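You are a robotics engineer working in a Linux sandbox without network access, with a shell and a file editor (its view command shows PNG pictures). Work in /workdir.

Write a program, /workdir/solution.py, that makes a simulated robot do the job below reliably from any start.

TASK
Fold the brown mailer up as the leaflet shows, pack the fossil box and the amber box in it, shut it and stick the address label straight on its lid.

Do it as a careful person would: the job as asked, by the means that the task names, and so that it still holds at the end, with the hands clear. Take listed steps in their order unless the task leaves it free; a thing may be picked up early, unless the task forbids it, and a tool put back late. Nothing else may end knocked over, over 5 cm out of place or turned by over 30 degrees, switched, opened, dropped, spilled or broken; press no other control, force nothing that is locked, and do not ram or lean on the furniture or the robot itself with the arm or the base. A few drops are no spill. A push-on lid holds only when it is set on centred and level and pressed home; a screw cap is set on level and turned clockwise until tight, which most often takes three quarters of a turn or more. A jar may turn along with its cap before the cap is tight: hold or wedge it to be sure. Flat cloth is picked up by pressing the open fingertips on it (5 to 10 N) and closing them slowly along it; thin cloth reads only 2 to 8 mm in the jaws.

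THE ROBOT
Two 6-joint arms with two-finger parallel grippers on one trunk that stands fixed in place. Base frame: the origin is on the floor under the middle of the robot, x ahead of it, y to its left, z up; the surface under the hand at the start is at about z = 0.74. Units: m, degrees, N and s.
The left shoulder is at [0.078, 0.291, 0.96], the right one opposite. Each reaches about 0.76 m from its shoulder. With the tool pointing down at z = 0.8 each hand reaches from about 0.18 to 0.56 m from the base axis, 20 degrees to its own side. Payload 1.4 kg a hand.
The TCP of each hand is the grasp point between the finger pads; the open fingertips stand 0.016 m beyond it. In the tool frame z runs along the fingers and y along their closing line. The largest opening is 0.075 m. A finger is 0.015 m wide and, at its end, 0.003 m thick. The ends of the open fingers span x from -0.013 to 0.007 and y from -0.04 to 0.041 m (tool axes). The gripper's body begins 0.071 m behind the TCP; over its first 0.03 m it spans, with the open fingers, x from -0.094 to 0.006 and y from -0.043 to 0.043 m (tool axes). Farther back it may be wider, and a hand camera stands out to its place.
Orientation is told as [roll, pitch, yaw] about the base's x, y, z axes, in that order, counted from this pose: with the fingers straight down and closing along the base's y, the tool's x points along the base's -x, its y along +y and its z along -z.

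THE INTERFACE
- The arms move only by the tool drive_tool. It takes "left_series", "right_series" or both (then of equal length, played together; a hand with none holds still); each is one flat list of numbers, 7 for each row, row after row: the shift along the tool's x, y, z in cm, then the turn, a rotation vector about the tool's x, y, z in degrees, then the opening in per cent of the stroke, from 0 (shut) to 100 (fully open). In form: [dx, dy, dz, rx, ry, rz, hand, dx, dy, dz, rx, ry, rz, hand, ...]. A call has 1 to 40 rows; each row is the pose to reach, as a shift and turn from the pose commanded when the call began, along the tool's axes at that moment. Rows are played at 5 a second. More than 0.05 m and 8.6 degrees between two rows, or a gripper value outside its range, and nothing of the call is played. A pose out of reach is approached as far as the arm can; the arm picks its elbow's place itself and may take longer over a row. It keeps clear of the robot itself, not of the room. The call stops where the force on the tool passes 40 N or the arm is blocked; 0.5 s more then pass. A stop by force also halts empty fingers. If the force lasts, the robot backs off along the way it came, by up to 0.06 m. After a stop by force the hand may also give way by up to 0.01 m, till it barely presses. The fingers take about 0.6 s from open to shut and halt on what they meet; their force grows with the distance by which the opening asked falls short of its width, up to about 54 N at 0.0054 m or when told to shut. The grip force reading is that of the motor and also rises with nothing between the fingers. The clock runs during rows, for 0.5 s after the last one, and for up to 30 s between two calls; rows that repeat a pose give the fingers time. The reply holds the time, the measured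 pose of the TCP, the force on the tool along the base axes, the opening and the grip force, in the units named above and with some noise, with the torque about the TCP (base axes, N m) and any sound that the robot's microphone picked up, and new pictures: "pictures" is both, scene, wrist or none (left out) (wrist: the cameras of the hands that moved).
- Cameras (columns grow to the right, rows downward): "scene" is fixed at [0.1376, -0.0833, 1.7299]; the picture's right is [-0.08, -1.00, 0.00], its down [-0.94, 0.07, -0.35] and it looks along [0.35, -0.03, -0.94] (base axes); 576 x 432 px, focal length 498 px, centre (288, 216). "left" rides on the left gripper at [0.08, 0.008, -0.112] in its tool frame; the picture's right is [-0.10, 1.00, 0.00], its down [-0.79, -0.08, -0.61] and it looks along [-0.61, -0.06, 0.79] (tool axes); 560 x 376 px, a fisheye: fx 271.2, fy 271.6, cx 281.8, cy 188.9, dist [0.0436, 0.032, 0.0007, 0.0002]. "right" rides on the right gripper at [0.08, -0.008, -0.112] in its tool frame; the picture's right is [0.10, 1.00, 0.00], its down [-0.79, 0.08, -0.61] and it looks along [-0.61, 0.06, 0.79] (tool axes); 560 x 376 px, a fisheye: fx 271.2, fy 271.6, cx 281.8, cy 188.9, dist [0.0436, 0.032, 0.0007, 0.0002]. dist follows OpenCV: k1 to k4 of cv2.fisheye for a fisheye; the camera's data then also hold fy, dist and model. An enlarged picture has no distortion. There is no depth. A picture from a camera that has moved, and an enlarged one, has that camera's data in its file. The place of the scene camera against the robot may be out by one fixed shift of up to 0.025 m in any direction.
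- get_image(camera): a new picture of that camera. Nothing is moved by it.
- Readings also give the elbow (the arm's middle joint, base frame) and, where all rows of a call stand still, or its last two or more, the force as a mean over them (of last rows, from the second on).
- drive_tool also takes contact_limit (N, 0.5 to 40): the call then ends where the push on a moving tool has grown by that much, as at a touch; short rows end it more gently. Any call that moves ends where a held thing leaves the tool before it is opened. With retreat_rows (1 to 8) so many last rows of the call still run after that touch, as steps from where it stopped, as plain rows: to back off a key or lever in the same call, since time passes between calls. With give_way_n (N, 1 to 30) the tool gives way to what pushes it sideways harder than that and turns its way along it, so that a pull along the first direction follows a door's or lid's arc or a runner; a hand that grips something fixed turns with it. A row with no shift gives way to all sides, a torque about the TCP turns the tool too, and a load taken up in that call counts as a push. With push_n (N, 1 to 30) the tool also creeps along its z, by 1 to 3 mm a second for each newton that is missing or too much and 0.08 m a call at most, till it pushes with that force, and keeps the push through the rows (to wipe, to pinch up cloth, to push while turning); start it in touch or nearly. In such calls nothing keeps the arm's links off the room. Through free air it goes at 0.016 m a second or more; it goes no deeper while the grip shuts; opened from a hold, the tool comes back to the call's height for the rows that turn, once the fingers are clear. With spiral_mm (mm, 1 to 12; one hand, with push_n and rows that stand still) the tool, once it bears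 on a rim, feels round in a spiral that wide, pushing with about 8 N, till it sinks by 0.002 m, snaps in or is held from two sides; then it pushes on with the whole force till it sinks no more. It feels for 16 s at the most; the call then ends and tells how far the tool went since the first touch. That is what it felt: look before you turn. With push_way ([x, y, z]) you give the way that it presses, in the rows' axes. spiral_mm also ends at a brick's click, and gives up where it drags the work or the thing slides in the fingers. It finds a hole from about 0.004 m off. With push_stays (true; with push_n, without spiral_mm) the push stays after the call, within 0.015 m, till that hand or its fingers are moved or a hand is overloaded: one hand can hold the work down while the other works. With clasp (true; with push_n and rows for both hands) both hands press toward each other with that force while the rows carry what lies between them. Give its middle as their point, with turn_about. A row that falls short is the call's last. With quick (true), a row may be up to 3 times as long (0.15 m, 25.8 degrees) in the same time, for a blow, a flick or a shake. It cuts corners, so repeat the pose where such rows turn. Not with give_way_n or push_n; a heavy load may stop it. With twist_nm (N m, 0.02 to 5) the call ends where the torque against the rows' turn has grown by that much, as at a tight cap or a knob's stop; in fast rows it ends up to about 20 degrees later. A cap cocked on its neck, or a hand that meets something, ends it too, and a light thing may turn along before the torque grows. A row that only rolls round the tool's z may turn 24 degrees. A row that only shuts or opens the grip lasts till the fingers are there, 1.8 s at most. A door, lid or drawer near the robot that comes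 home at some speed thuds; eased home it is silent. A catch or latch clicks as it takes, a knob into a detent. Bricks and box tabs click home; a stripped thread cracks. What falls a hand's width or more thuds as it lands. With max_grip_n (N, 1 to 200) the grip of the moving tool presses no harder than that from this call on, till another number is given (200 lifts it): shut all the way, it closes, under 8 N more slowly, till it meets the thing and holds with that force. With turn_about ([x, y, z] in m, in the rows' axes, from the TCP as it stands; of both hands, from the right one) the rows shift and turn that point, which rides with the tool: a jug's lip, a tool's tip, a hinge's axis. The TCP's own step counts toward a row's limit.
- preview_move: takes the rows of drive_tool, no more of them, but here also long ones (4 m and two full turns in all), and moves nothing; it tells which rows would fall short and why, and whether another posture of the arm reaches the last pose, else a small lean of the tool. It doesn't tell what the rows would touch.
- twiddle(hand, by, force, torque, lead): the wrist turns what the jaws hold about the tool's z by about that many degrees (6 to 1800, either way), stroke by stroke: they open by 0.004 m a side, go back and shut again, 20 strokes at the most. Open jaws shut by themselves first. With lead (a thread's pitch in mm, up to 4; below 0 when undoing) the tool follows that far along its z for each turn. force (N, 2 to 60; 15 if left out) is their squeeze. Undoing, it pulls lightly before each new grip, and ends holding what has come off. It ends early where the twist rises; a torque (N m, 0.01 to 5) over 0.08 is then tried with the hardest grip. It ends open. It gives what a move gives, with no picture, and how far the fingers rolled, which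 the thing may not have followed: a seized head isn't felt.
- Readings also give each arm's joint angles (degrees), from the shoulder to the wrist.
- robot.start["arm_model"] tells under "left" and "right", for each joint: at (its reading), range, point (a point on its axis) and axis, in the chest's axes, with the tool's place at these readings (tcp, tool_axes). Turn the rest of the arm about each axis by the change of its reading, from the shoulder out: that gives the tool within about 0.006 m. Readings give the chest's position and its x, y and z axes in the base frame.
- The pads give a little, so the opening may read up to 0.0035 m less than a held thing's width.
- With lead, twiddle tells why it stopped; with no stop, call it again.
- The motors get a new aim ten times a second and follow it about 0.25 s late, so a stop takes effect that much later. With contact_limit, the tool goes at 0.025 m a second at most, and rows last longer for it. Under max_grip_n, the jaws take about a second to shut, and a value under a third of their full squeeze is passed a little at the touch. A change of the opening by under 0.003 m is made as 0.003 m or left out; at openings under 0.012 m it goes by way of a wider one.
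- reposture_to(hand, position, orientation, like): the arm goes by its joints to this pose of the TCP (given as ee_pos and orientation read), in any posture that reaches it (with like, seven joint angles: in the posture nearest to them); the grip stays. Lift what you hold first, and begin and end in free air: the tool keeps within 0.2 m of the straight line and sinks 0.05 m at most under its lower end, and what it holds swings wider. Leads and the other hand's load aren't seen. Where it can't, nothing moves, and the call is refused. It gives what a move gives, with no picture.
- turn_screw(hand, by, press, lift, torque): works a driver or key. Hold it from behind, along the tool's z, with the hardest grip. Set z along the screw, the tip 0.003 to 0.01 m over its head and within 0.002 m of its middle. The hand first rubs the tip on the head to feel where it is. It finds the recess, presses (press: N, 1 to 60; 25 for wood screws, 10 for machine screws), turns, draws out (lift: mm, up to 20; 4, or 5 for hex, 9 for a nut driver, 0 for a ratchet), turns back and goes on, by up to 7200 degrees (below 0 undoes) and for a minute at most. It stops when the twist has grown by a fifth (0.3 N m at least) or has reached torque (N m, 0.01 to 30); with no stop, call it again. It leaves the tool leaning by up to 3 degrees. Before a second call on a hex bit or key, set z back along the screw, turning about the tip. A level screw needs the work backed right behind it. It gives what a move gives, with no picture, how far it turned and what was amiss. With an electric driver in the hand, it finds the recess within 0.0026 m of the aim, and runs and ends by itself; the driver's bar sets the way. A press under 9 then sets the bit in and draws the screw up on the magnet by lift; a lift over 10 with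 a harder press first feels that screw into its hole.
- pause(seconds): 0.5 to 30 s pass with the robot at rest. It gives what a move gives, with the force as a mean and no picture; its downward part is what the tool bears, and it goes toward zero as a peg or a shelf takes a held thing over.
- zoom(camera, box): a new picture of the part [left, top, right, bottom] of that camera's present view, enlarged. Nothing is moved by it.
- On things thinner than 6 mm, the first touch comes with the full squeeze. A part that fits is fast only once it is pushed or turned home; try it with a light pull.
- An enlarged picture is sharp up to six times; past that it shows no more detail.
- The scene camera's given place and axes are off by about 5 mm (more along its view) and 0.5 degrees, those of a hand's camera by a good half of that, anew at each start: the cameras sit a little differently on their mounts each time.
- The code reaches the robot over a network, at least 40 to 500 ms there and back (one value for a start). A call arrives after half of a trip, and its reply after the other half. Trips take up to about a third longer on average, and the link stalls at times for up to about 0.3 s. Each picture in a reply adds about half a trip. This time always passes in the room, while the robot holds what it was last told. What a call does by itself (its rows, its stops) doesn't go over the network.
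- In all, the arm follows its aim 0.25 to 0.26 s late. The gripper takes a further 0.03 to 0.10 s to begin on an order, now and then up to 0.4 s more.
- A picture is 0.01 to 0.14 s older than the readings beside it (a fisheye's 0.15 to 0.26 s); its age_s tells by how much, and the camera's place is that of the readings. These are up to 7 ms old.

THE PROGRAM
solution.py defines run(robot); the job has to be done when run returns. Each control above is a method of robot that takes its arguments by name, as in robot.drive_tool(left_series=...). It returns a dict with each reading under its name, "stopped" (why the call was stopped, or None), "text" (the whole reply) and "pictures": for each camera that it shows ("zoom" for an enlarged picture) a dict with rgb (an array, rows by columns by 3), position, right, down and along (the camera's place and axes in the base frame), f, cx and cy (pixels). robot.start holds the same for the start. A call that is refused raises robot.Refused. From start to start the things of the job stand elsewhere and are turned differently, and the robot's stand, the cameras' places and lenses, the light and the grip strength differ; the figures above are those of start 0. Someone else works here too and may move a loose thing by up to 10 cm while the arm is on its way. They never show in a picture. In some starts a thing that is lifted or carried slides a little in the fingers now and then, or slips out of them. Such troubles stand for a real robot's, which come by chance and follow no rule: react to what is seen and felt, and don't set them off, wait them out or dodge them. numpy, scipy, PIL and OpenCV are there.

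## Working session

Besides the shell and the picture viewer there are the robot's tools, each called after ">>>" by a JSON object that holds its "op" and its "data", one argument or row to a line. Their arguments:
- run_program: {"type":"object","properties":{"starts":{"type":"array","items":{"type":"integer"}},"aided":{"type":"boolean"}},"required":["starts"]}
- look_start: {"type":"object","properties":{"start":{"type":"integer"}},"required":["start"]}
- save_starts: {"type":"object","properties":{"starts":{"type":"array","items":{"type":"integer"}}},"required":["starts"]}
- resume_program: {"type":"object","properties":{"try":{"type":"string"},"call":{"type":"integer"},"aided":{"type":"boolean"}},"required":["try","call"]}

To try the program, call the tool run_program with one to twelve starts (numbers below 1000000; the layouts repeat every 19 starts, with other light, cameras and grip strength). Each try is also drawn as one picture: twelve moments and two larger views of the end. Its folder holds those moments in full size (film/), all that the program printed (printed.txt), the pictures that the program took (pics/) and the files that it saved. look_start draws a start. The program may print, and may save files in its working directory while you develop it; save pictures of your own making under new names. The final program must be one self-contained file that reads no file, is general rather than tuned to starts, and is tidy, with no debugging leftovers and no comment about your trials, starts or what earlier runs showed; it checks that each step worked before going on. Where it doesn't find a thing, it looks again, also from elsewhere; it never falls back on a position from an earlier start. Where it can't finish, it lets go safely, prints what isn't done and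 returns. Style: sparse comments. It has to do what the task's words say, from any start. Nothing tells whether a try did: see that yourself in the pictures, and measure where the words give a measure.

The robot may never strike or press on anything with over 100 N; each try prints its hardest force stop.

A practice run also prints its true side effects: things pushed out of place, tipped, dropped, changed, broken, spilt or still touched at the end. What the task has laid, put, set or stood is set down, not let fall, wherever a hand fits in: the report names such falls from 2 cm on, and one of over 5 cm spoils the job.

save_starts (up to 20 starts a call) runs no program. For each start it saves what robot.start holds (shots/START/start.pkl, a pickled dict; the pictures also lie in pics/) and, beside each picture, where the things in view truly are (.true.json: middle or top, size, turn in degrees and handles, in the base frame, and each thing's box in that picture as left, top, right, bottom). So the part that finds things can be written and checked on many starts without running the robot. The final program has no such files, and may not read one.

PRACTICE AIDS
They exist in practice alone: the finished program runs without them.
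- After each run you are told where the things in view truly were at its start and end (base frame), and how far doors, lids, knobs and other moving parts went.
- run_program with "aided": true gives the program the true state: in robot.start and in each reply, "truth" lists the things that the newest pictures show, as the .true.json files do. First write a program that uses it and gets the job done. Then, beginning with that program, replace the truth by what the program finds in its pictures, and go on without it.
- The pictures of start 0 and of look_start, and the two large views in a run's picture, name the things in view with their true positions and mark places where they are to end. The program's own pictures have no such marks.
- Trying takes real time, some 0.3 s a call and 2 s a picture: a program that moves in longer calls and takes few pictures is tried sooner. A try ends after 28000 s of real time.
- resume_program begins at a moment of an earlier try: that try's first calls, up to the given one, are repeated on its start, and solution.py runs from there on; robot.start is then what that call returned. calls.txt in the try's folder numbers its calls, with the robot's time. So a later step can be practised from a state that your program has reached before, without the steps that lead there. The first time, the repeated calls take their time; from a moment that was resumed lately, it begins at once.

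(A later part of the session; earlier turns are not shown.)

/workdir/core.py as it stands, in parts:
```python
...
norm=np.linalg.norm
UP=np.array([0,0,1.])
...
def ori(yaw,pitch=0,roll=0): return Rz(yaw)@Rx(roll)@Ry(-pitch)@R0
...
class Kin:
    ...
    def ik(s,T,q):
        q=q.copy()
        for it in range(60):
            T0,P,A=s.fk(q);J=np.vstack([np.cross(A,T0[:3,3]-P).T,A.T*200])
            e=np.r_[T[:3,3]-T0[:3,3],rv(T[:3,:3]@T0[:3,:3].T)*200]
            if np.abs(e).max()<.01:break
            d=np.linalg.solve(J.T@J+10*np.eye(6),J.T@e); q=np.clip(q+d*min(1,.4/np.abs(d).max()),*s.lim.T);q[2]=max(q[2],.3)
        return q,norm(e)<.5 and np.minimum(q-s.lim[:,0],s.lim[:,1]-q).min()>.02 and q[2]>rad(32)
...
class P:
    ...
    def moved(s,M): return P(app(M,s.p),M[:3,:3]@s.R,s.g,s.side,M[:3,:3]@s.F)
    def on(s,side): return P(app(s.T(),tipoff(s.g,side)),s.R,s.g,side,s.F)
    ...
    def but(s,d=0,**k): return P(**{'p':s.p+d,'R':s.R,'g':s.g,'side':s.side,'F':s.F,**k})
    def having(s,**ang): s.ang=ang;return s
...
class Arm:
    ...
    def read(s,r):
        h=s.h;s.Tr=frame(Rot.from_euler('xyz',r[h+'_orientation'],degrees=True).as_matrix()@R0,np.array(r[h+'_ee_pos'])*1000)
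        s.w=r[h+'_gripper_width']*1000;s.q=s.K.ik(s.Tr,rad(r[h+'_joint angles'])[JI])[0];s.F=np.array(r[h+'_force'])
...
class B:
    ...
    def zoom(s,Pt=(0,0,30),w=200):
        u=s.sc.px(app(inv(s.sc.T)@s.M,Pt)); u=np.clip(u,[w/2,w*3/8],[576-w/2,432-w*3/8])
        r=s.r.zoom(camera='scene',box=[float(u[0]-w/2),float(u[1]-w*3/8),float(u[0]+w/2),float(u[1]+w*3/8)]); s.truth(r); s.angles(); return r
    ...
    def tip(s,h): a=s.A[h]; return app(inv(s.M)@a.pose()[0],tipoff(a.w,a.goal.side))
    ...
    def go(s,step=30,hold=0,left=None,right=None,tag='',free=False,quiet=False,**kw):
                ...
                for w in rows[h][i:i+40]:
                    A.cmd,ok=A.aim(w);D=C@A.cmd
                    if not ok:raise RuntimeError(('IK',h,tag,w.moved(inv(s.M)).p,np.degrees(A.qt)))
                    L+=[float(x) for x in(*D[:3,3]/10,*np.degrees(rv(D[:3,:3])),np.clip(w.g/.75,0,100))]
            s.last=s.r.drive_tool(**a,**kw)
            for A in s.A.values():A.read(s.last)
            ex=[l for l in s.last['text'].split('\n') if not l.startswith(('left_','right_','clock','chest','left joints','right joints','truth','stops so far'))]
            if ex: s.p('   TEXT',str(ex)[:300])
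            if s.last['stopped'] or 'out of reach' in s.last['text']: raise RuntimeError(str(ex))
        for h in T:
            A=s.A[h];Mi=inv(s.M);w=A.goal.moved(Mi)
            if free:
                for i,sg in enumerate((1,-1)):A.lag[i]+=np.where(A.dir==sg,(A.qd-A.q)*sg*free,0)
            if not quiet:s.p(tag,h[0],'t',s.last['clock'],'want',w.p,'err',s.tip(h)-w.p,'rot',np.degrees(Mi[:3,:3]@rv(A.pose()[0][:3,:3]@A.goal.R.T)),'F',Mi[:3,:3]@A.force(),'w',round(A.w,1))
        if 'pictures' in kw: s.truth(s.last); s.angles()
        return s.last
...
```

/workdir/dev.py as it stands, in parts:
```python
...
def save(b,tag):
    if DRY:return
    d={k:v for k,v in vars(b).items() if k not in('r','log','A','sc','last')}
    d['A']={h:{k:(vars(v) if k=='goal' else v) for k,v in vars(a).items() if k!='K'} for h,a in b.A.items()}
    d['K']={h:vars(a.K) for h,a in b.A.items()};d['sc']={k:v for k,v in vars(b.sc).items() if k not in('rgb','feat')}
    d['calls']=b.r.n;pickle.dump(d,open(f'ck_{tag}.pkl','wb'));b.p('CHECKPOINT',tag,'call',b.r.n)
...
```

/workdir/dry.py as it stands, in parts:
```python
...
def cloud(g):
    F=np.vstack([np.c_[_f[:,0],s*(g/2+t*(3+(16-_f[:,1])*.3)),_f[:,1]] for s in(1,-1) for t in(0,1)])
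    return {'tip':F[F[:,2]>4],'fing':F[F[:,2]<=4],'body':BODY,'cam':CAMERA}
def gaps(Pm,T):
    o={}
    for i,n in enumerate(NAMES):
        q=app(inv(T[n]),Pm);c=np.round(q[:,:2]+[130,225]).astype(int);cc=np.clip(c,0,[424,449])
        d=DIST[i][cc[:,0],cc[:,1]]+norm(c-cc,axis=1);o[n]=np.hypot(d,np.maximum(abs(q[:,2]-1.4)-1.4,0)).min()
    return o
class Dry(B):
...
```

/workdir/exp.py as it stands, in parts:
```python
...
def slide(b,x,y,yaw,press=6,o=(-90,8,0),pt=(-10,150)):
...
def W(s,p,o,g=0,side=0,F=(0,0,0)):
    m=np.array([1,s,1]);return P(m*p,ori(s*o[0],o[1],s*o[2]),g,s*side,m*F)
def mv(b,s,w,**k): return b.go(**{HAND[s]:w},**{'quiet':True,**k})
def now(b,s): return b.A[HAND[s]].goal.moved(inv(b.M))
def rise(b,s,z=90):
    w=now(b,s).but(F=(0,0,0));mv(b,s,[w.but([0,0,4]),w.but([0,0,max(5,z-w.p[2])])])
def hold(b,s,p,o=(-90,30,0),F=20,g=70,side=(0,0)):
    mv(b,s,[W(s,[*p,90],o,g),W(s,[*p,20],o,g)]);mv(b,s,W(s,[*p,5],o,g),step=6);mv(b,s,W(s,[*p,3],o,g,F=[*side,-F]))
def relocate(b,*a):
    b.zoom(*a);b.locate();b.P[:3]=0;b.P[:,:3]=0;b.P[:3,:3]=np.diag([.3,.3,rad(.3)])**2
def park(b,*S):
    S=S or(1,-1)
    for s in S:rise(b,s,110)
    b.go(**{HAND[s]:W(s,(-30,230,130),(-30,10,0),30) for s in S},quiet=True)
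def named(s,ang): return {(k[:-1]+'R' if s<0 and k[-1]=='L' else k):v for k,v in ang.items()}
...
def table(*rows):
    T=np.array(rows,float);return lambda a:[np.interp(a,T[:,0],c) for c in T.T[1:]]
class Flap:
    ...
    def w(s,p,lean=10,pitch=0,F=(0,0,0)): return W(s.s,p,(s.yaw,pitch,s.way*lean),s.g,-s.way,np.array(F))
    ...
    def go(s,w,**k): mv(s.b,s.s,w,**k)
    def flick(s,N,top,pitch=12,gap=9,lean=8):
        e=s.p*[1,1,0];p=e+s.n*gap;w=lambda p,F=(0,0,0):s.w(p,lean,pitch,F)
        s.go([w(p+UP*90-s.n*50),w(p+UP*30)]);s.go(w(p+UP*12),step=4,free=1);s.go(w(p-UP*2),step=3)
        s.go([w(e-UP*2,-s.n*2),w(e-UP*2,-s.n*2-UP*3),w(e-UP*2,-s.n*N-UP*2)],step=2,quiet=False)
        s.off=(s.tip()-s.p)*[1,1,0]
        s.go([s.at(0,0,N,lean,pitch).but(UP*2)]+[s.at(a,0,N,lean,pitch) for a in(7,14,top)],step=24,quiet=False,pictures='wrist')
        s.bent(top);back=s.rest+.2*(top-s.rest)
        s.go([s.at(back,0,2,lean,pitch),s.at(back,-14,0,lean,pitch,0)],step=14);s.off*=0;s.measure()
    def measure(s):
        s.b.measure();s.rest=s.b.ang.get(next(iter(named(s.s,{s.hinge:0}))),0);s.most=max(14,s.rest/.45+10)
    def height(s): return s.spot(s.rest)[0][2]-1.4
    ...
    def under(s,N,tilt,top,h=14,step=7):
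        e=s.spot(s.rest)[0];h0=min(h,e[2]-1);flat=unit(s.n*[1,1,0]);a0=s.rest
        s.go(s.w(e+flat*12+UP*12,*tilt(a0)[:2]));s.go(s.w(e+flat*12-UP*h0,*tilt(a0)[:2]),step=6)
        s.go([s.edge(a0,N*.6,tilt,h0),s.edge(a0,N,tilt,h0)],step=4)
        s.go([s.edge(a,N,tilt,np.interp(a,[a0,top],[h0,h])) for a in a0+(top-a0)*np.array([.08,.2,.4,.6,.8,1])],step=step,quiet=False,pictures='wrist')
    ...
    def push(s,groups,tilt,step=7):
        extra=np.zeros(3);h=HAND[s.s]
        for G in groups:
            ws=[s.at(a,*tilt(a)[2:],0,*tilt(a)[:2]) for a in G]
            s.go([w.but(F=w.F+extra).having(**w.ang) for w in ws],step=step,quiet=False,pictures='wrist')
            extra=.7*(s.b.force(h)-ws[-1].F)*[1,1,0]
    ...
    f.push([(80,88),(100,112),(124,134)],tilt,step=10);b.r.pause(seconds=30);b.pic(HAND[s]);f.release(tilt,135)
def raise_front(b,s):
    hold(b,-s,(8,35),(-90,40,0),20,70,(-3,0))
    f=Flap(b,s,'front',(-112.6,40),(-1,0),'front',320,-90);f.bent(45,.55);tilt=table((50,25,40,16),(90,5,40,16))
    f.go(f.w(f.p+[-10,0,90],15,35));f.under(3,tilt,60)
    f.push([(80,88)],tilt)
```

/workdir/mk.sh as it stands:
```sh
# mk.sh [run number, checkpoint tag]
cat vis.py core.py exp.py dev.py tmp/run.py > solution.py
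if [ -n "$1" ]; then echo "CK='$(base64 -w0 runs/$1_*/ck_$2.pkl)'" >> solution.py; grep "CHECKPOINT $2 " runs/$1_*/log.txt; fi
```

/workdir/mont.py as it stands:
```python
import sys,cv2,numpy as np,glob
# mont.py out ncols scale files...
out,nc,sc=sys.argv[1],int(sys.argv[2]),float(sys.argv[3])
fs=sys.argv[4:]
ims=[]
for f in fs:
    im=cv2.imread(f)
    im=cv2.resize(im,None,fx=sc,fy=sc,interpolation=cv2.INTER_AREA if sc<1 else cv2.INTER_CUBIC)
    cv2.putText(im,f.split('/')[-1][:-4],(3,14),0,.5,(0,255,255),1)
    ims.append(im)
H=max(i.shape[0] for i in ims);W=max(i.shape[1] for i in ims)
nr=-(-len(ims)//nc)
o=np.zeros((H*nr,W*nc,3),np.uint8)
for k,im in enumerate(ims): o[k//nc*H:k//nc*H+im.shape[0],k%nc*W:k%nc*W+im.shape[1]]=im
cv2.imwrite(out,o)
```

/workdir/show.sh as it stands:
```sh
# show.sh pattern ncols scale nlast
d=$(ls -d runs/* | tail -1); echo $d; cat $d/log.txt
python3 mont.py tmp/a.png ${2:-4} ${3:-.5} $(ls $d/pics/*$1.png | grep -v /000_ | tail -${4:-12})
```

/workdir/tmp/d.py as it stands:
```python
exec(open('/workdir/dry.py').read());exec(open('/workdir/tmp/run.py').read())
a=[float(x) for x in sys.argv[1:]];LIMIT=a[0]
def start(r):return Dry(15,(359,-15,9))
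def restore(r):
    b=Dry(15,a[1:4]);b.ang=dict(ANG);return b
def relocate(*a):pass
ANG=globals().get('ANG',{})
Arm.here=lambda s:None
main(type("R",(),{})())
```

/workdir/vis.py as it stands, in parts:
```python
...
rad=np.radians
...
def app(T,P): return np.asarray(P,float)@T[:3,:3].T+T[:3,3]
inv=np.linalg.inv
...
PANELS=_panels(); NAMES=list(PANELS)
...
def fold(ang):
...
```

```bash
cd /workdir
cat > tmp/ears.py <<'E'
exec(open('/workdir/dry.py').read())
b=Dry(15,(400,-15,0));A=b.A['left']
def clear(w,ang,skip):
    T=fold(ang);m=99;who=''
    for part,C in cloud(0).items():
        Pm=app(w.T(),C)[::2]
        for k,d in gaps(Pm,T).items():
            if k==skip and part in('tip','fing'):continue
            if part=='tip' and k in('base','outerL'):continue
            if d<m:m,who=d,part+'-'+k
        if part!='tip':
            far=abs(Pm[:,1])>232
            if far.any() and Pm[far,2].min()-78<m:m,who=Pm[far,2].min()-78,'out'
            d=norm(Pm[::3,None]-H,axis=2).min()-22
            if d<m:m,who=d,'arm'
    return m,who
H=app(W(-1,(-54,55,3),(-90,28,0)).T(),np.vstack(list(cloud(0).values())))[::6]
PH=[0,30,60,90,120,148];r=42;z=20
O=[(y,p,l) for y in range(-135,76,15) for p in(-25,-12,0,15,30,42) for l in(-40,-20,0,20,40)]
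C=np.zeros((len(PH),len(O)));WHO={}
for i,ph in enumerate(PH):
    ang={'back':82 if ph>90 else 88,'front':90,'earBL':ph};T=fold(ang)['earBL'];p=app(T,[54+z,82.4+r,-3])
    for j,o in enumerate(O):C[i,j],WHO[i,j]=clear(W(1,p,o),ang,'earBL')
pickle.dump((PH,O,C,WHO),open('tmp/ears.pkl','wb'))
R=[ori(*o) for o in O];D=np.array([[np.degrees(np.arccos(np.clip((np.trace(a.T@c)-1)/2,-1,1))) for c in R] for a in R])
for wgt in(.02,.08):
    cost=np.maximum(12-C,0);V=cost[0];BP=[]
    for i in range(1,len(PH)):
        Q=V[:,None]+wgt*D+(D>32)*99;BP.append(Q.argmin(0));V=Q.min(0)+cost[i]
    for j in np.argsort(V)[:3]:
        path=[j]
        for bp in BP[::-1]:path.append(bp[path[-1]])
        print(round(V[j],1),[(O[k],round(C[i,k]),WHO[i,k]) for i,k in enumerate(path[::-1])])
E
time python3 tmp/ears.py
```

```text
23.7 [((0, -25, -40), 16, 'out'), ((0, 0, -40), 4, 'body-wingL'), ((0, 30, -40), 9, 'body-wingL'), ((0, 42, -40), 12, 'body-earFL'), ((0, 42, -40), 8, 'body-earFL'), ((0, 42, -40), 5, 'fing-wingL')]
29.1 [((0, -25, -40), 16, 'out'), ((0, 0, -40), 4, 'body-wingL'), ((0, 30, -40), 9, 'body-wingL'), ((0, 42, -40), 12, 'body-earFL'), ((0, 42, -40), 8, 'body-earFL'), ((15, 30, -40), 0, 'fing-wingL')]
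29.1 [((0, -25, -40), 16, 'out'), ((0, 0, -40), 4, 'body-wingL'), ((0, 30, -40), 9, 'body-wingL'), ((0, 42, -40), 12, 'body-earFL'), ((0, 42, -40), 8, 'body-earFL'), ((0, 30, -40), 0, 'fing-wingL')]
27.8 [((0, -25, -40), 16, 'out'), ((0, 0, -40), 4, 'body-wingL'), ((0, 30, -40), 9, 'body-wingL'), ((0, 42, -40), 12, 'body-earFL'), ((0, 42, -40), 8, 'body-earFL'), ((0, 42, -40), 5, 'fing-wingL')]
33.8 [((0, -25, -40), 16, 'out'), ((0, 0, -40), 4, 'body-wingL'), ((0, 30, -40), 9, 'body-wingL'), ((0, 42, -40), 12, 'body-earFL'), ((0, 42, -40), 8, 'body-earFL'), ((15, 30, -40), 0, 'fing-wingL')]
33.9 [((0, -25, -40), 16, 'out'), ((0, 0, -40), 4, 'body-wingL'), ((0, 30, -40), 9, 'body-wingL'), ((0, 42, -40), 12, 'body-earFL'), ((0, 42, -40), 8, 'body-earFL'), ((0, 30, -40), 0, 'fing-wingL')]
real	0m34.831s
user	0m34.069s
sys	0m0.228s
```

```bash
cd /workdir; ls runs | tail -2
python3 - <<'E'
s=open('exp.py').read()
i=s.index('def raise_front(')
s=s[:i]+'''def turn_ear(b,s,ear,wall,tilt,r,h,top,wait=5):
    name=named(s,{ear:0}).popitem()[0];X=np.sign(PANELS[ear][3][0][0])*(54+h);parent=PANELS[ear][0]
    def at(a,M=100,off=0):
        T=fold({parent:wall(a),ear:a})[ear]
        return W(s,app(T,[X,82.4+r,-3-off]),tilt(a),F=T[:3,2]*M/r).having(**{parent:wall(a),name:a})
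    first=at(0,0,10);mv(b,s,[first.but([0,s*25,150]),first.but([0,s*25,30]),first],step=20)
    mv(b,s,[at(0,0),at(14)]+[at(a) for a in np.linspace(14,top,8)[1:]],step=7,quiet=False,pictures='wrist');b.r.pause(seconds=wait);rest=.6*(top-10)
    mv(b,s,[at(a,M) for a,M in zip(np.linspace(top,rest,4)[1:],(60,30,0))]+[at(rest,0,10)],step=12)
    w=now(b,s);mv(b,s,[w.but([-10,s*25,40]),w.but([-25,s*50,100])]);b.measure()
def back_ear(b,s):
    hold(b,-s,(-10,35),(-90,30,0),18,60)
    turn_ear(b,s,'earBL',lambda a:np.interp(a,[0,14,60,135],[80,88,85,75]),table((0,0,-22,-40),(30,0,0,-40),(60,0,30,-40),(90,0,42,-40)),42,20,138)
def front_ear(b,s):turn_ear(b,s,'earFL',lambda a:86,lambda a:(-90,38,0),38,28,138)
def raise_front(b,s):
    hold(b,-s,(-2,35),(-90,38,0),20,60,(-3,0))
    f=Flap(b,s,'front',(-112.6,50),(-1,0),'front',320,-90);f.measure();tilt=table((15,25,30,16),(55,22,35,16),(88,6,35,16))
    f.go(f.w(f.p+[-10,0,90],15,30));f.under(2,tilt,60,16)
    f.push([(75,88)],tilt)
    w=W(s,(-54,50,38),(-90,35,0),0,F=(6,0,0));mv(b,s,w,hold=3,quiet=False,pictures='wrist')
    mv(b,s,w.but(F=(1,0,-4)));rise(b,-s,90);park(b,-s);b.measure()
'''
open('exp.py','w').write(s)
E
cat > tmp/run.py <<'E'
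ANG={'back':80,'front':14}
def main(robot):
    b=restore(robot);b.ang.update(ANG)
    slide(b,405,-25,0);park(b);relocate(b);save(b,'e')
    for s in(1,-1):back_ear(b,s);park(b)
    relocate(b);save(b,'f');raise_front(b,1);save(b,'g')
E
python3 tmp/d.py 5 350 -26 -18 | grep -v "{'out z': ..}"
```

```text
041_start15
042_start15
slide:16 r [ -10. -150.   15.] {'BODY': 162}
turn_ear:123 l [ 71.7 124.4  18.6] {'IK': -1, 'q4': 0, 'elbow': 17, 'out z': 49, 'low': 5}
turn_ear:124 l [28.9 54.1 28.8] {'IK': -1, 'fing-earBL': 0, 'body-wingL': 0, 'q4': 0, 'elbow': 17, 'arm': 35, 'out z': 67, 'low': 7}
turn_ear:125 l [ 19.2 106.   26. ] {'fing-earBL': 3, 'out z': 79}
turn_ear:123 r [  71.7 -124.4   18.6] {'IK': -1, 'q4': 0, 'elbow': 17, 'out z': 49, 'low': 5}
turn_ear:124 r [ 28.9 -54.1  28.8] {'IK': -1, 'fing-earBR': 0, 'body-wingR': 0, 'q4': 0, 'elbow': 17, 'arm': 31, 'out z': 67, 'low': 7}
turn_ear:125 r [  19.2 -106.    26. ] {'fing-earBR': 3, 'arm': 42, 'out z': 79}
hold:36 r [ -2. -35.   5.] {'fing-earBR': 0, 'body-back': 5, 'body-lid': 5, 'body-earBR': 0, 'body-wingR': 5}
hold:36 r [ -2. -35.   3.] {'fing-earBR': 0, 'body-back': 4, 'body-lid': 5, 'body-earBR': 0, 'body-wingR': 5}
under:87 l [-104.1   50.     1. ] {'fing-front': 0, 'arm': 32}
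under:88 l [-77.6  50.   36.1] {'fing-front': 0, 'arm': 29}
push:96 l [-55.5  50.   44. ] {'fing-front': 0, 'arm': 27}
raise_front:136 l [-54.  50.  38.] {'fing-front': 0, 'arm': 22}
raise_front:137 l [-54.  50.  38.] {'fing-front': 0, 'arm': 22}
rise:34 r [ -2. -35.  90.] {'fing-front': 0, 'fing-earFR': 2, 'fing-earBR': 2, 'body-front': 4, 'body-back': 5, 'body-earFR': 3, 'body-earBR': 0, 'body-wingR': 4, 'arm': 5}
rise:34 r [ -2. -35. 110.] {'arm': 32}
```

```bash
cd /workdir; python3 - <<'E'
s=open('tmp/ears.py').read()
s=s.replace("(400,-15,0)","(360,-15,0)").replace("-78","-24").replace("PH=[0,30,60,90,120,148];r=42;z=20","PH=[0,30,60,90,115,138];r=43;z=22")
s=s.replace("'earBL':ph}","'earBL':ph,'earFL':75}").replace("82 if ph>90","77 if ph>90")
s=s.replace("range(-135,76,15) for p in(-25,-12,0,15,30,42) for l in(-40,-20,0,20,40)","range(-90,76,15) for p in(-20,-10,0,10,20,30,42) for l in(-45,-35,-25,-12,0,15,30)")
s=s.replace("    T=fold(ang);m=99;who=''","    T=fold(ang);m=99;who=''\n    if not A.K.ik(w.moved(b.M).T(),A.q)[1]:return -20,'IK'")
s=s.replace("            far=abs","            if part!='fing' and Pm[:,2].min()-5<m:m,who=Pm[:,2].min()-5,'low'\n            far=abs")
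s=s.replace("np.argsort(V)[:3]","np.argsort(V)[:2]")
open('tmp/ears.py','w').write(s)
E
python3 tmp/ears.py
```

```text
16.1 [((15, 10, -45), 13, 'body-wingL'), ((15, 10, -45), 17, 'body-wingL'), ((15, 10, -45), 13, 'body-wingL'), ((45, -20, -45), 6, 'low'), ((45, 10, -35), 8, 'arm'), ((15, 30, -35), 8, 'fing-earFL')]
16.5 [((15, 10, -45), 13, 'body-wingL'), ((15, 10, -45), 17, 'body-wingL'), ((15, 10, -45), 13, 'body-wingL'), ((45, -20, -45), 6, 'low'), ((60, -10, -35), 10, 'fing-earFL'), ((60, -10, -45), 5, 'body-earFL')]
20.0 [((15, 10, -45), 13, 'body-wingL'), ((15, 10, -45), 17, 'body-wingL'), ((15, 10, -45), 13, 'body-wingL'), ((45, -20, -45), 6, 'low'), ((60, -10, -35), 10, 'fing-earFL'), ((60, -10, -45), 5, 'body-earFL')]
20.0 [((15, 20, -45), 15, 'body-wingL'), ((15, 20, -45), 22, 'body-wingL'), ((15, 20, -45), 18, 'body-wingL'), ((15, 20, -45), 2, 'fing-earFL'), ((15, 30, -25), 8, 'fing-earFL'), ((15, 30, -35), 8, 'fing-earFL')]
```

```bash
cd /workdir
python3 - <<'E'
s=open('exp.py').read()
i=s.index('def back_ear(')
s=s[:i]+'''def back_ear(b,s):
    turn_ear(b,s,'earBL',lambda a:np.interp(a,[0,14,60,125],[80,88,86,78]),table((0,15,12,-45),(45,15,15,-45),(90,0,42,-40)),42,22,125,20)
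def front_ear(b,s):turn_ear(b,s,'earFL',lambda a:87,lambda a:(-90,38,0),38,28,130,10)
def grip_pose(s,z=3,F=0,g=0): return W(s,(-54,52,z),(-90,30,s*0),g,0,F=(0,0,-F))
def raise_front(b,s):
    hold(b,-s,(0,45),(-90,38,0),20,60,(-3,0))
    f=Flap(b,s,'front',(-112.6,52),(-1,0),'front',320,-90);f.measure();tilt=table((15,25,25),(55,22,35),(86,0,35))
    f.go(f.w(f.p+[-10,0,90],15,25));f.under(2,tilt,86,18)
    w=grip_pose(s).but(F=(5.5,0,0));mv(b,s,[w.but([0,0,37],g=6),w.but(g=6,F=(5.5,0,-3))],step=8,quiet=False,pictures='wrist')
    mv(b,s,grip_pose(s,3,8),hold=3,quiet=False,pictures='wrist');b.ang['front']=87
    v=now(b,-s).but(F=(0,0,0));mv(b,-s,[v.but([0,0,5]),v.but([0,-s*60,70]),v.but([0,-s*140,110])]);park(b,-s);b.measure()
def carry(b,s,x,y,yaw,press=20):
    w=now(b,s).but(F=-UP*2);mv(b,s,w);b.x[:3]=x,y,rad(yaw);mv(b,s,w,step=15);mv(b,s,w.but(F=-UP*press),quiet=False);relocate(b)
def U(a): return np.array([0,np.cos(rad(a)),np.sin(rad(a))])
def roll(b,s,pitch=25):
    f=Flap(b,s,'innerL',(0,207.2),(0,1),'topL',80,5,give={'outerL':10,'innerL':14})
    for _ in range(3):
        if f.height()<8:f.flick(3,45,8)
    f.g=0;f.yaw=0;f.under(1,table((15,25,10),(55,25,pitch)),55,20)
    def at(al,ph,r,lean,g=None,Mo=190,Mt=80):
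        top=min(ph-10,100);hinge=np.array([0,85.6,1.4]);corner=hinge+59.1*U(al)
        p=corner+6.8*U(al+top)+(r-6.8)*U(al+ph)+2.5*U(al+ph-90)
        F=np.r_[0,np.linalg.solve([np.cross(UP[::-1],p-c)[1:] for c in(hinge,corner)],[Mo,Mt])]
        if g is None:g=(87.2-p[1])/np.cos(rad(lean));F=np.array([0,-4,-2.])
        return W(s,p,(0,pitch,-lean),g,-1,F).having(**named(s,{'outerL':al,'topL':top,'innerL':ph-top}))
    for G in([(10,68,40,25,0,130),(10,68,24,25,0,150)],[(20,60,24,28,0),(40,57,24,32,15)],[(60,55,24,33,30),(78,55,24,33,40),(88,60,25,33,40)],[(86,80,26,33,38,170),(86,97,28,33,38,170)],
             [(88,112,30,28),(90,130,32,20)],[(90,145,34,14),(90,160,36,8)],[(90,175,36,0)]):
        mv(b,s,[at(*k) for k in G],step=7,quiet=False,pictures='wrist');b.zoom()
    w=at(90,180,36,0).on(0).but(F=(0,0,0));mv(b,s,w.but(g=0),hold=3,quiet=False,pictures='wrist')
    w=w.but(g=25);mv(b,s,[w,w.but([0,0,1]),w.but([-25,0,60])],step=10);park(b,s);b.measure()
'''
open('exp.py','w').write(s)
E
cat > tmp/run.py <<'E'
ANG={'back':80,'front':14}
def main(robot):
    b=restore(robot);b.ang.update(ANG)
    slide(b,405,-25,0,pt=(0,150));park(b);relocate(b);save(b,'e')
    raise_front(b,-1);save(b,'f');carry(b,-1,365,-25,0);back_ear(b,1);b.ang['earBL']=70;front_ear(b,1);b.ang['earFL']=70;save(b,'g');carry(b,-1,400,-30,0);roll(b,1);save(b,'h')
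E
python3 tmp/d.py 4 350 -26 -18 | grep -v "{'out z': ..}"
```

```text
slide:16 r [   0. -150.   15.] {'BODY': 166}
hold:36 l [ 0. 45.  3.] {'body-earBL': 4}
under:87 r [-104.1  -52.     1. ] {'fing-front': 0, 'arm': 33}
under:88 r [-58.1 -52.   41.9] {'fing-front': 0, 'arm': 34}
raise_front:135 r [-54. -52.   3.] {'fing-front': 0, 'fing-earFR': 0, 'arm': 10}
raise_front:136 r [-54. -52.   3.] {'fing-front': 0, 'fing-earFR': 2, 'arm': 10}
raise_front:137 l [  0. 185. 113.] {'fing-earFL': 3, 'body-earFL': 3, 'arm': 14, 'out z': 70}
carry:139 r [-54. -52.   3.] {'fing-front': 0, 'fing-earFR': 1}
carry:139 r [-54. -52.   3.] {'fing-front': 0, 'fing-earFR': 0}
carry:139 r [-54. -52.   3.] {'fing-front': 0, 'fing-earFR': 1}
turn_ear:123 l [ 72.  124.4  20.6] {'fing-earBL': 0, 'out z': 36}
turn_ear:124 l [22.5 61.9 30.6] {'fing-earBL': 0, 'out z': 38}
turn_ear:125 l [ 22.  110.9  26.3] {'fing-earBL': 3, 'out z': 63}
turn_ear:123 l [-69.8 120.4  28.6] {'fing-earFL': 4, 'BODY': 177, 'out z': 58}
turn_ear:124 l [-23.6  61.3  31. ] {'fing-earFL': 0, 'arm': 37, 'out z': 59}
turn_ear:125 l [-23.8 107.8  31. ] {'fing-earFL': 0, 'out z': 61}
carry:139 r [-54. -52.   3.] {'fing-front': 0, 'fing-earFR': 1}
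carry:139 r [-54. -52.   3.] {'fing-front': 0, 'fing-earFR': 0}
carry:139 r [-54. -52.   3.] {'fing-front': 0, 'fing-earFR': 1}
under:87 l [  0.  202.7   3.8] {'fing-innerL': 0, 'out z': 25}
under:88 l [  0.  158.2  51.7] {'fing-innerL': 0, 'out z': 33}
roll:154 l [  0.  152.4  34.3] {'fing-innerL': 0, 'out z': 65}
roll:154 l [  0.  131.6  63.6] {'fing-innerL': 0, 'out z': 71}
roll:154 l [ 0. 58. 45.] {'fing-earFL': 0, 'fing-wingL': 3, 'fing-outerL': 4}
roll:154 l [ 0.  66.6 32.7] {'fing-lid': 4, 'fing-earFL': 0, 'fing-earBL': 3, 'fing-wingL': 3, 'fing-outerL': 2, 'fing-innerL': 3, 'arm': 34}
roll:154 l [ 0.  73.9 30.4] {'fing-lid': 4, 'fing-earFL': 1, 'fing-wingL': 4, 'fing-outerL': 0, 'fing-topL': 2, 'fing-innerL': 2, 'arm': 27}
roll:155 l [ 0.  81.8 30.1] {'fing-lid': 4, 'fing-earFL': 4, 'fing-wingL': 4, 'fing-outerL': 1, 'fing-topL': 0, 'fing-innerL': 1, 'arm': 28}
roll:156 l [-25.   81.8  90.1] {'fing-lid': 4, 'fing-earFL': 2, 'fing-earBL': 4, 'fing-wingL': 4, 'arm': 28}
```

```bash
cd /workdir; python3 - <<'E'
s=open('exp.py').read()
s=s.replace("def grip_pose(s,z=3,F=0,g=0): return W(s,(-54,52,z),(-90,30,s*0),g,0,F=(0,0,-F))","def grip_pose(s,z=3,F=0,pitch=30): return W(s,(-54,58,z),(-90,pitch,0),F=(0,0,-F))")
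s=s.replace("hold(b,-s,(0,45),(-90,38,0),20,60,(-3,0))","hold(b,-s,(-2,50),(-90,38,0),20,60,(-3,0))").replace("(-112.6,52),(-1,0)","(-112.6,56),(-1,0)")
s=s.replace("w=grip_pose(s).but(F=(5.5,0,0));","w=grip_pose(s,9,0,36).but(F=(5.5,0,0));").replace("w.but([0,0,37],g=6)","w.but([0,0,31],g=6)")
s=s.replace("mv(b,s,grip_pose(s,3,8),hold=3","mv(b,s,grip_pose(s,9,3,36),hold=3")
s=s.replace("v.but([0,-s*140,110])]);park(b,-s);b.measure()","v.but([0,-s*140,110])]);park(b,-s);mv(b,s,grip_pose(s,3,20),hold=10,quiet=False);b.measure()")
s=s.replace("def roll(b,s,pitch=25)","def roll(b,s,pitch=27)").replace("hinge=np.array([0,85.6,1.4])","hinge=np.array([-5,85.6,1.4])")
s=s.replace("def park(b,*S):","def park(b,*S):")
open('exp.py','w').write(s)
E
sed -i 's/pt=(0,150)/pt=(10,150),o=(-90,8,0)/' tmp/run.py
python3 tmp/d.py 3 350 -26 -18 | grep -v "{'out z': ..}" | grep -E "arm|BODY|IK|q[0-9]|body"; bash mk.sh 042 d
```

```text
slide:16 l [ 10. 150.  15.] {'body-lid': 2, 'body-wingL': 1}
slide:16 r [  10. -150.   15.] {'body-lid': 2, 'body-wingR': 1, 'BODY': 171}
slide:16 l [ 10. 150.   2.] {'body-lid': 0, 'body-wingL': 0}
slide:16 r [  10. -150.    2.] {'body-lid': 0, 'body-wingR': 0}
slide:22 l [ 10. 150.   2.] {'body-lid': 0, 'body-wingL': 0}
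slide:22 r [  10. -150.    2.] {'body-lid': 0, 'body-wingR': 0}
slide:22 l [ 10. 150.   2.] {'body-lid': 0, 'body-wingL': 0}
slide:22 r [  10. -150.    2.] {'body-lid': 0, 'body-wingR': 0}
slide:22 l [ 10. 150.   2.] {'body-lid': 0, 'body-wingL': 0}
slide:22 r [  10. -150.    2.] {'body-lid': 0, 'body-wingR': 0}
slide:22 l [ 10. 150.   2.] {'body-lid': 0, 'body-wingL': 0}
slide:22 r [  10. -150.    2.] {'body-lid': 0, 'body-wingR': 0}
slide:22 l [ 10. 150.   2.] {'body-lid': 0, 'body-wingL': 0}
slide:22 r [  10. -150.    2.] {'body-lid': 0, 'body-wingR': 0}
slide:27 l [ 10. 150.  42.] {'body-lid': 0, 'body-wingL': 0}
slide:27 r [  10. -150.   42.] {'body-lid': 0, 'body-wingR': 0}
under:87 r [-104.1  -56.     1. ] {'fing-front': 0, 'arm': 36}
under:88 r [-58.1 -56.   41.9] {'fing-front': 0, 'arm': 38}
raise_front:135 r [-54. -58.   9.] {'fing-front': 0, 'fing-earFR': 0, 'arm': 33}
raise_front:136 r [-54. -58.   9.] {'fing-front': 0, 'fing-earFR': 1, 'arm': 33}
raise_front:137 l [ -2. 190. 113.] {'fing-earFL': 1, 'arm': 32, 'out z': 68}
turn_ear:123 l [-69.8 120.4  28.6] {'BODY': 177, 'out z': 58}
turn_ear:124 l [-23.6  61.3  31. ] {'fing-earFL': 0, 'arm': 42, 'out z': 59}
roll:154 l [-5.  66.6 32.7] {'fing-earFL': 0, 'fing-outerL': 2, 'arm': 37}
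roll:154 l [-5.  73.9 30.4] {'fing-earFL': 0, 'fing-outerL': 0, 'fing-topL': 2, 'fing-innerL': 2, 'arm': 30}
roll:155 l [-5.  81.8 30.1] {'fing-earFL': 0, 'fing-outerL': 1, 'fing-topL': 0, 'fing-innerL': 1, 'arm': 31}
roll:156 l [-30.   81.8  90.1] {'fing-earFL': 0, 'arm': 31}
CHECKPOINT d call 97
```

```bash
cd /workdir; sed -i 's/pt=(10,150),o=(-90,8,0)/pt=(-8,155)/' tmp/run.py; bash mk.sh 042 d
```

```text
CHECKPOINT d call 97
```

>>> {"op": "resume_program", "data": {
  "try": "runs/042_start15",
  "call": 97,
  "aided": true
}}

```text
start 15: the program ran to its end; ended at 245 s after 19 calls; force stops 1, the hardest at 40 N; side effects: swap box is still touched; picture: runs/043_start15/film.png
truly, at the start (base frame, m): brown mailer middle [0.359, -0.015, 0.741], turned -81.0 degrees; fossil box middle [0.484, 0.263, 0.753], turned -87.0 degrees; brown mailer inside top [0.363, -0.015, 0.743], turned -81.0 degrees; amber box middle [0.388, 0.258, 0.753], turned -87.0 degrees; address label middle [0.444, -0.408, 0.815], turned -64.0 degrees; brown mailer right front ear middle [0.295, -0.133, 0.741], turned to -0.0 degrees (shut 90.0, open 0.0); brown mailer left inner wall middle [0.33, 0.163, 0.741], turned to 0.0 degrees (shut 90.0, open 0.0); brown mailer right outer wall middle [0.378, -0.129, 0.741], turned to -0.0 degrees (shut 90.0, open 0.0); brown mailer left wall top middle [0.335, 0.131, 0.741], turned to 0.0 degrees (shut 90.0, open 0.0); brown mailer right wall top middle [0.383, -0.162, 0.741], turned to 0.0 degrees (shut 90.0, open 0.0); brown mailer left outer wall middle [0.341, 0.099, 0.741], turned to -0.0 degrees (shut 90.0, open 0.0); brown mailer front wall middle [0.277, -0.028, 0.741], turned to 0.0 degrees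 (shut 90.0, open 0.0); brown mailer right inner wall middle [0.388, -0.194, 0.741], turned to 0.0 degrees (shut 90.0, open 0.0); swap tray middle [0.436, 0.26, 0.746], turned -87.0 degrees; brown mailer left back ear middle [0.423, 0.103, 0.741], turned to 0.0 degrees (shut 90.0, open 0.0); brown mailer right back ear middle [0.457, -0.107, 0.741], turned to 0.0 degrees (shut 90.0, open 0.0)
truly, at the end (base frame, m): brown mailer middle [0.398, -0.026, 0.741], turned -93.0 degrees; fossil box middle [0.484, 0.263, 0.753], turned -87.0 degrees; brown mailer inside top [0.402, -0.026, 0.743], turned -93.0 degrees; amber box middle [0.388, 0.258, 0.753], turned -87.0 degrees; address label middle [0.444, -0.408, 0.815], turned -64.0 degrees; brown mailer right front ear middle [0.311, -0.127, 0.748], turned to 0.0 degrees (shut 90.0, open 0.0); brown mailer left outer wall middle [0.405, 0.089, 0.742], turned to 0.0 degrees (shut 90.0, open 0.0); brown mailer left back ear middle [0.467, 0.076, 0.768], turned to -1.3 degrees (shut 90.0, open 0.0); brown mailer front wall middle [0.316, -0.021, 0.749], turned to 13.9 degrees (shut 90.0, open 0.0); brown mailer left wall top middle [0.407, 0.122, 0.742], turned to -0.1 degrees (shut 90.0, open 0.0); brown mailer left front ear middle [0.324, 0.085, 0.748], turned to 0.0 degrees (shut 90.0, open 0.0); brown mailer back wall middle [0.46, -0.03, 0.77], turned to 74.6 degrees (shut 90.0, open 0.0); brown mailer left inner wall middle [0.409, 0.154, 0.742], turned to 0.1 degrees (shut 90.0, open 0.0); brown mailer right outer wall middle [0.392, -0.142, 0.742], turned to 0.0 degrees (shut 90.0, open 0.0); brown mailer left lid wing middle [0.487, 0.065, 0.85], turned to 0.0 degrees (shut 90.0, open 0.0); brown mailer right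 wall top middle [0.39, -0.174, 0.742], turned to -0.0 degrees (shut 90.0, open 0.0)
truly, parts that move: brown mailer right front ear turns from 90 (shut) to 0 (open) degrees: -0 at the start, -0 to -0 on the way, 0 at the end; brown mailer left inner wall turns from 90 (shut) to 0 (open) degrees: 0 at the start, 0 to 0.1 on the way, 0.1 at the end; brown mailer right outer wall turns from 90 (shut) to 0 (open) degrees: -0 at the start, -0 to 2.6 on the way, 0 at the end; brown mailer left wall top turns from 90 (shut) to 0 (open) degrees: 0 at the start, -0.1 to 0 on the way, -0.1 at the end; brown mailer right wall top turns from 90 (shut) to 0 (open) degrees: 0 at the start, -0.1 to 0 on the way, -0 at the end; brown mailer left outer wall turns from 90 (shut) to 0 (open) degrees: -0 at the start, -0 to 2.6 on the way, 0 at the end; brown mailer front wall turns from 90 (shut) to 0 (open) degrees: 0 at the start, 0 to 36.6 on the way, 13.9 at the end; brown mailer right inner wall turns from 90 (shut) to 0 (open) degrees: 0 at the start, 0 to 0.1 on the way, 0 at the end
[('main', 501), ('raise_front', 450), ('under', 402), ('go', 382), ('mv', 347), ('go', 300)] RuntimeError("['stopped in row 5 (right hand): the force on the tool passed its limit at 40 N (the readings are from after the stop); the commanded pose is now the measured one']")
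```

```bash
cd /workdir; bash show.sh zoom 3 .6 6 | cut -c1-170
```

```text
runs/043_start15
   t 229.5 [0.398, -0.026, 0.742] -3.0 0 earBR=-1 wingR=1
CHECKPOINT e call 109
   t 238.0 [0.398, -0.026, 0.741] -3.0 0 back=75 front=14 earBL=-1 wingR=1
   TEXT ['stopped in row 5 (right hand): the force on the tool passed its limit at 40 N (the readings are from after the stop); the commanded pose is now the measured one
```

```bash
cd /workdir; sed -n 402p solution.py | cut -c1-200; tail -4 runs/043_start15/calls.txt | cut -c1-400; ls runs/043_start15/film | tail -3; python3 mont.py tmp/a.png 2 1 $(ls runs/043_start15/film/*.png | tail -2)
```

```text
        s.go(s.w(e+flat*12+UP*12,*tilt(a0)[:2]));s.go(s.w(e+flat*12-UP*h0,*tilt(a0)[:2]),step=6)
113 238.2 s zoom
114 241.7 s drive_tool
115 243.3 s drive_tool
116 244.8 s drive_tool
09_208s.png
10_219s.png
11_245s.png
```

View /workdir/tmp/a.png

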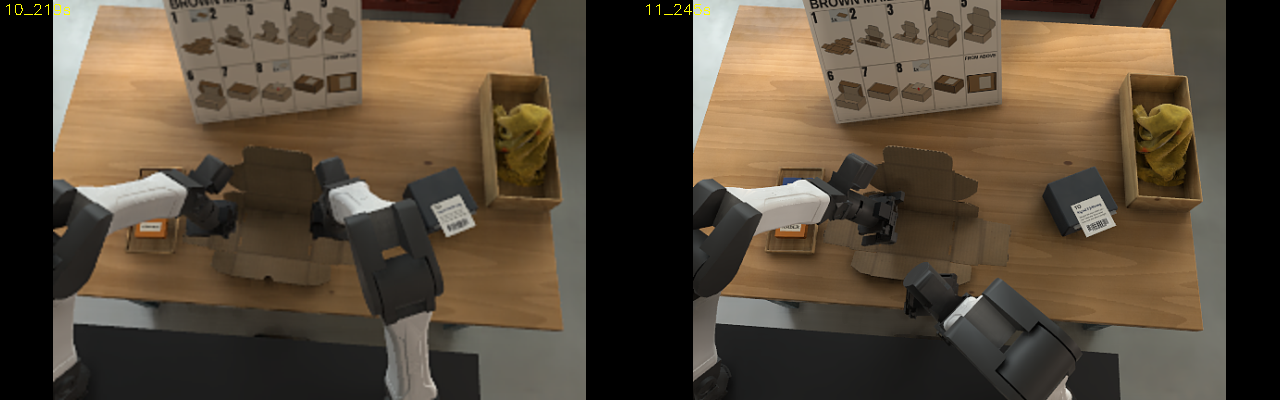

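```bash
cd /workdir; python3 - <<'E'
c=open('core.py').read()
c=c.replace("if s.last['stopped'] or 'out of reach' in s.last['text']: raise RuntimeError(str(ex))","""if s.last['stopped'] or 'out of reach' in s.last['text']:
                for h in T:s.p('STOP',h,s.tip(h),'want',s.A[h].goal.moved(inv(s.M)).p,s.last[h+'_force'],s.last[h+'_moment'],s.last[h+'_joint angles'],s.last[h+'_elbow'])
                raise RuntimeError(str(ex))""")
open('core.py','w').write(c)
E
cat > tmp/run.py <<'E'
def main(robot):
    b=restore(robot);s=-1
    f=Flap(b,s,'front',(-112.6,56),(-1,0),'front',320,-90);f.measure();f.go(f.w(f.p+[-10,0,90],15,25))
    for z in(27,20,14,8,2):
        f.go(f.w([-123,56,z],25,25),step=6,quiet=False);b.p(b.last['right_force'],b.last['right_joint angles'],b.last['right_elbow'],b.last['right_ee_pos'])
E
bash mk.sh 043 e
```

```text
CHECKPOINT e call 109
```

>>> {"op": "resume_program", "data": {
  "try": "runs/043_start15",
  "call": 109,
  "aided": true
}}

```text
start 15: the program ran to its end; ended at 240 s after 7 calls; force stops 0; side effects: none; picture: runs/044_start15/film.png
truly, at the start (base frame, m): brown mailer middle [0.359, -0.015, 0.741], turned -81.0 degrees; fossil box middle [0.484, 0.263, 0.753], turned -87.0 degrees; brown mailer inside top [0.363, -0.015, 0.743], turned -81.0 degrees; amber box middle [0.388, 0.258, 0.753], turned -87.0 degrees; address label middle [0.444, -0.408, 0.815], turned -64.0 degrees; brown mailer right front ear middle [0.295, -0.133, 0.741], turned to -0.0 degrees (shut 90.0, open 0.0); brown mailer left inner wall middle [0.33, 0.163, 0.741], turned to 0.0 degrees (shut 90.0, open 0.0); brown mailer right outer wall middle [0.378, -0.129, 0.741], turned to -0.0 degrees (shut 90.0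, open 0.0); brown mailer left wall top middle [0.335, 0.131, 0.741], turned to 0.0 degrees (shut 90.0, open 0.0); brown mailer right wall top middle [0.383, -0.162, 0.741], turned to 0.0 degrees (shut 90.0, open 0.0); brown mailer left outer wall middle [0.341, 0.099, 0.741], turned to -0.0 degrees (shut 90.0, open 0.0); brown mailer front wall middle [0.277, -0.028, 0.741], turned to 0.0 degrees (shut 90.0, open 0.0); brown mailer right inner wall middle [0.388, -0.194, 0.741], turned to 0.0 degrees (shut 90.0, open 0.0); swap tray middle [0.436, 0.26, 0.746], turned -87.0 degrees; brown mailer left back ear middle [0.423, 0.103, 0.741], turned to 0.0 degrees (shut 90.0, open 0.0); brown mailer right back ear middle [0.457, -0.107, 0.741], turned to 0.0 degrees (shut 90.0, open 0.0)
truly, at the end (base frame, m): brown mailer middle [0.398, -0.026, 0.742], turned -93.0 degrees; fossil box middle [0.484, 0.263, 0.753], turned -87.0 degrees; brown mailer inside top [0.402, -0.026, 0.743], turned -93.0 degrees; amber box middle [0.388, 0.258, 0.753], turned -87.0 degrees; address label middle [0.444, -0.408, 0.815], turned -64.0 degrees; brown mailer right front ear middle [0.311, -0.127, 0.748], turned to 0.0 degrees (shut 90.0, open 0.0); brown mailer front wall middle [0.316, -0.021, 0.749], turned to 13.9 degrees (shut 90.0, open 0.0); brown mailer right outer wall middle [0.391, -0.141, 0.742], turned to 0.0 degrees (shut 90.0, open 0.0); brown mailer right wall top middle [0.389, -0.174, 0.742], turned to -0.0 degrees (shut 90.0, open 0.0); brown mailer right inner wall middle [0.387, -0.206, 0.742], turned to 0.0 degrees (shut 90.0, open 0.0); brown mailer left inner wall middle [0.409, 0.155, 0.741], turned to 0.1 degrees (shut 90.0, open 0.0); swap tray middle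 [0.436, 0.26, 0.746], turned -87.0 degrees; brown mailer left wall top middle [0.407, 0.123, 0.742], turned to -0.1 degrees (shut 90.0, open 0.0); brown mailer right back ear middle [0.454, -0.135, 0.768], turned to -1.3 degrees (shut 90.0, open 0.0); brown mailer left front ear middle [0.323, 0.085, 0.748], turned to 0.0 degrees (shut 90.0, open 0.0); brown mailer left lid wing middle [0.487, 0.065, 0.85], turned to 0.0 degrees (shut 90.0, open 0.0)
truly, parts that move: brown mailer right front ear turns from 90 (shut) to 0 (open) degrees: -0 at the start, -0 to -0 on the way, 0 at the end; brown mailer left inner wall turns from 90 (shut) to 0 (open) degrees: 0 at the start, 0 to 0.1 on the way, 0.1 at the end; brown mailer right outer wall turns from 90 (shut) to 0 (open) degrees: -0 at the start, -0 to -0 on the way, 0 at the end; brown mailer left wall top turns from 90 (shut) to 0 (open) degrees: 0 at the start, -0.1 to 0 on the way, -0.1 at the end; brown mailer right wall top turns from 90 (shut) to 0 (open) degrees: 0 at the start, -0.1 to 0 on the way, -0 at the end; brown mailer left outer wall turns from 90 (shut) to 0 (open) degrees: -0 at the start, -0 to -0 on the way, 0 at the end; brown mailer front wall turns from 90 (shut) to 0 (open) degrees: 0 at the start, 0 to 13.9 on the way, 13.9 at the end; brown mailer right inner wall turns from 90 (shut) to 0 (open) degrees: 0 at the start, 0 to 0.1 on the way, 0 at the end
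```

```bash
cd /workdir; bash show.sh zoom 3 .6 6 | cut -c1-200
```

```text
runs/044_start15
   t 229.6 [0.398, -0.026, 0.742] -3.0 0 earBR=-1 wingR=1
 r t 236.2 want [-123.  -56.   27.] err [-2.  -2.5 -2.3] rot [-0.4  0.5 -0.3] F [-0.2 -0.2  1.3] w 29.0
[0.4, -0.1, 0.7] [54.8, 10.6, 0.0, 153.4, -20.9, 96.5, -43.6] [0.1, -0.244, 1.2189] [0.2784, -0.0752, 0.7926]
 r t 237.2 want [-123.  -56.   20.] err [-1.9 -1.5 -2.8] rot [-0.3  0.4 -0.3] F [-1.  -1.1  3.3] w 29.0
[0.0, 0.2, 2.3] [54.9, 13.0, 0.0, 153.8, -23.8, 96.6, -43.5] [0.105, -0.2351, 1.2169] [0.2784, -0.0743, 0.7852]
 r t 238.1 want [-123.  -56.   14.] err [-2.2 -2.2 -2.8] rot [-0.4  0.4 -0.2] F [-0.7 -0.7  2.6] w 29.0
[-0.9, -0.1, 2.1] [55.0, 14.6, 0.0, 154.1, -25.7, 96.7, -43.5] [0.11, -0.229, 1.2151] [0.2781, -0.075, 0.7792]
 r t 238.9 want [-123.  -56.    8.] err [-2.4 -2.2  0.3] rot [-0.1  0.1 -0.2] F [ 2.5  1.9 -4.9] w 29.0
[-4.3, -3.1, 10.6] [55.1, 15.6, 0.0, 154.6, -27.5, 96.8, -43.5] [0.112, -0.2259, 1.2139] [0.2778, -0.0751, 0.7764]
 r t 239.7 want [-123.  -56.    2.] err [-1.9 -2.6  5.9] rot [-0.  -0.4 -0.3] F [  8.1   6.5 -18.2] w 29.0
[-9.3, -7.3, 22.8] [55.2, 15.8, 0.0, 155.0, -28.4, 97.2, -43.5] [0.112, -0.224, 1.2141] [0.278, -0.0756, 0.7761]
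```

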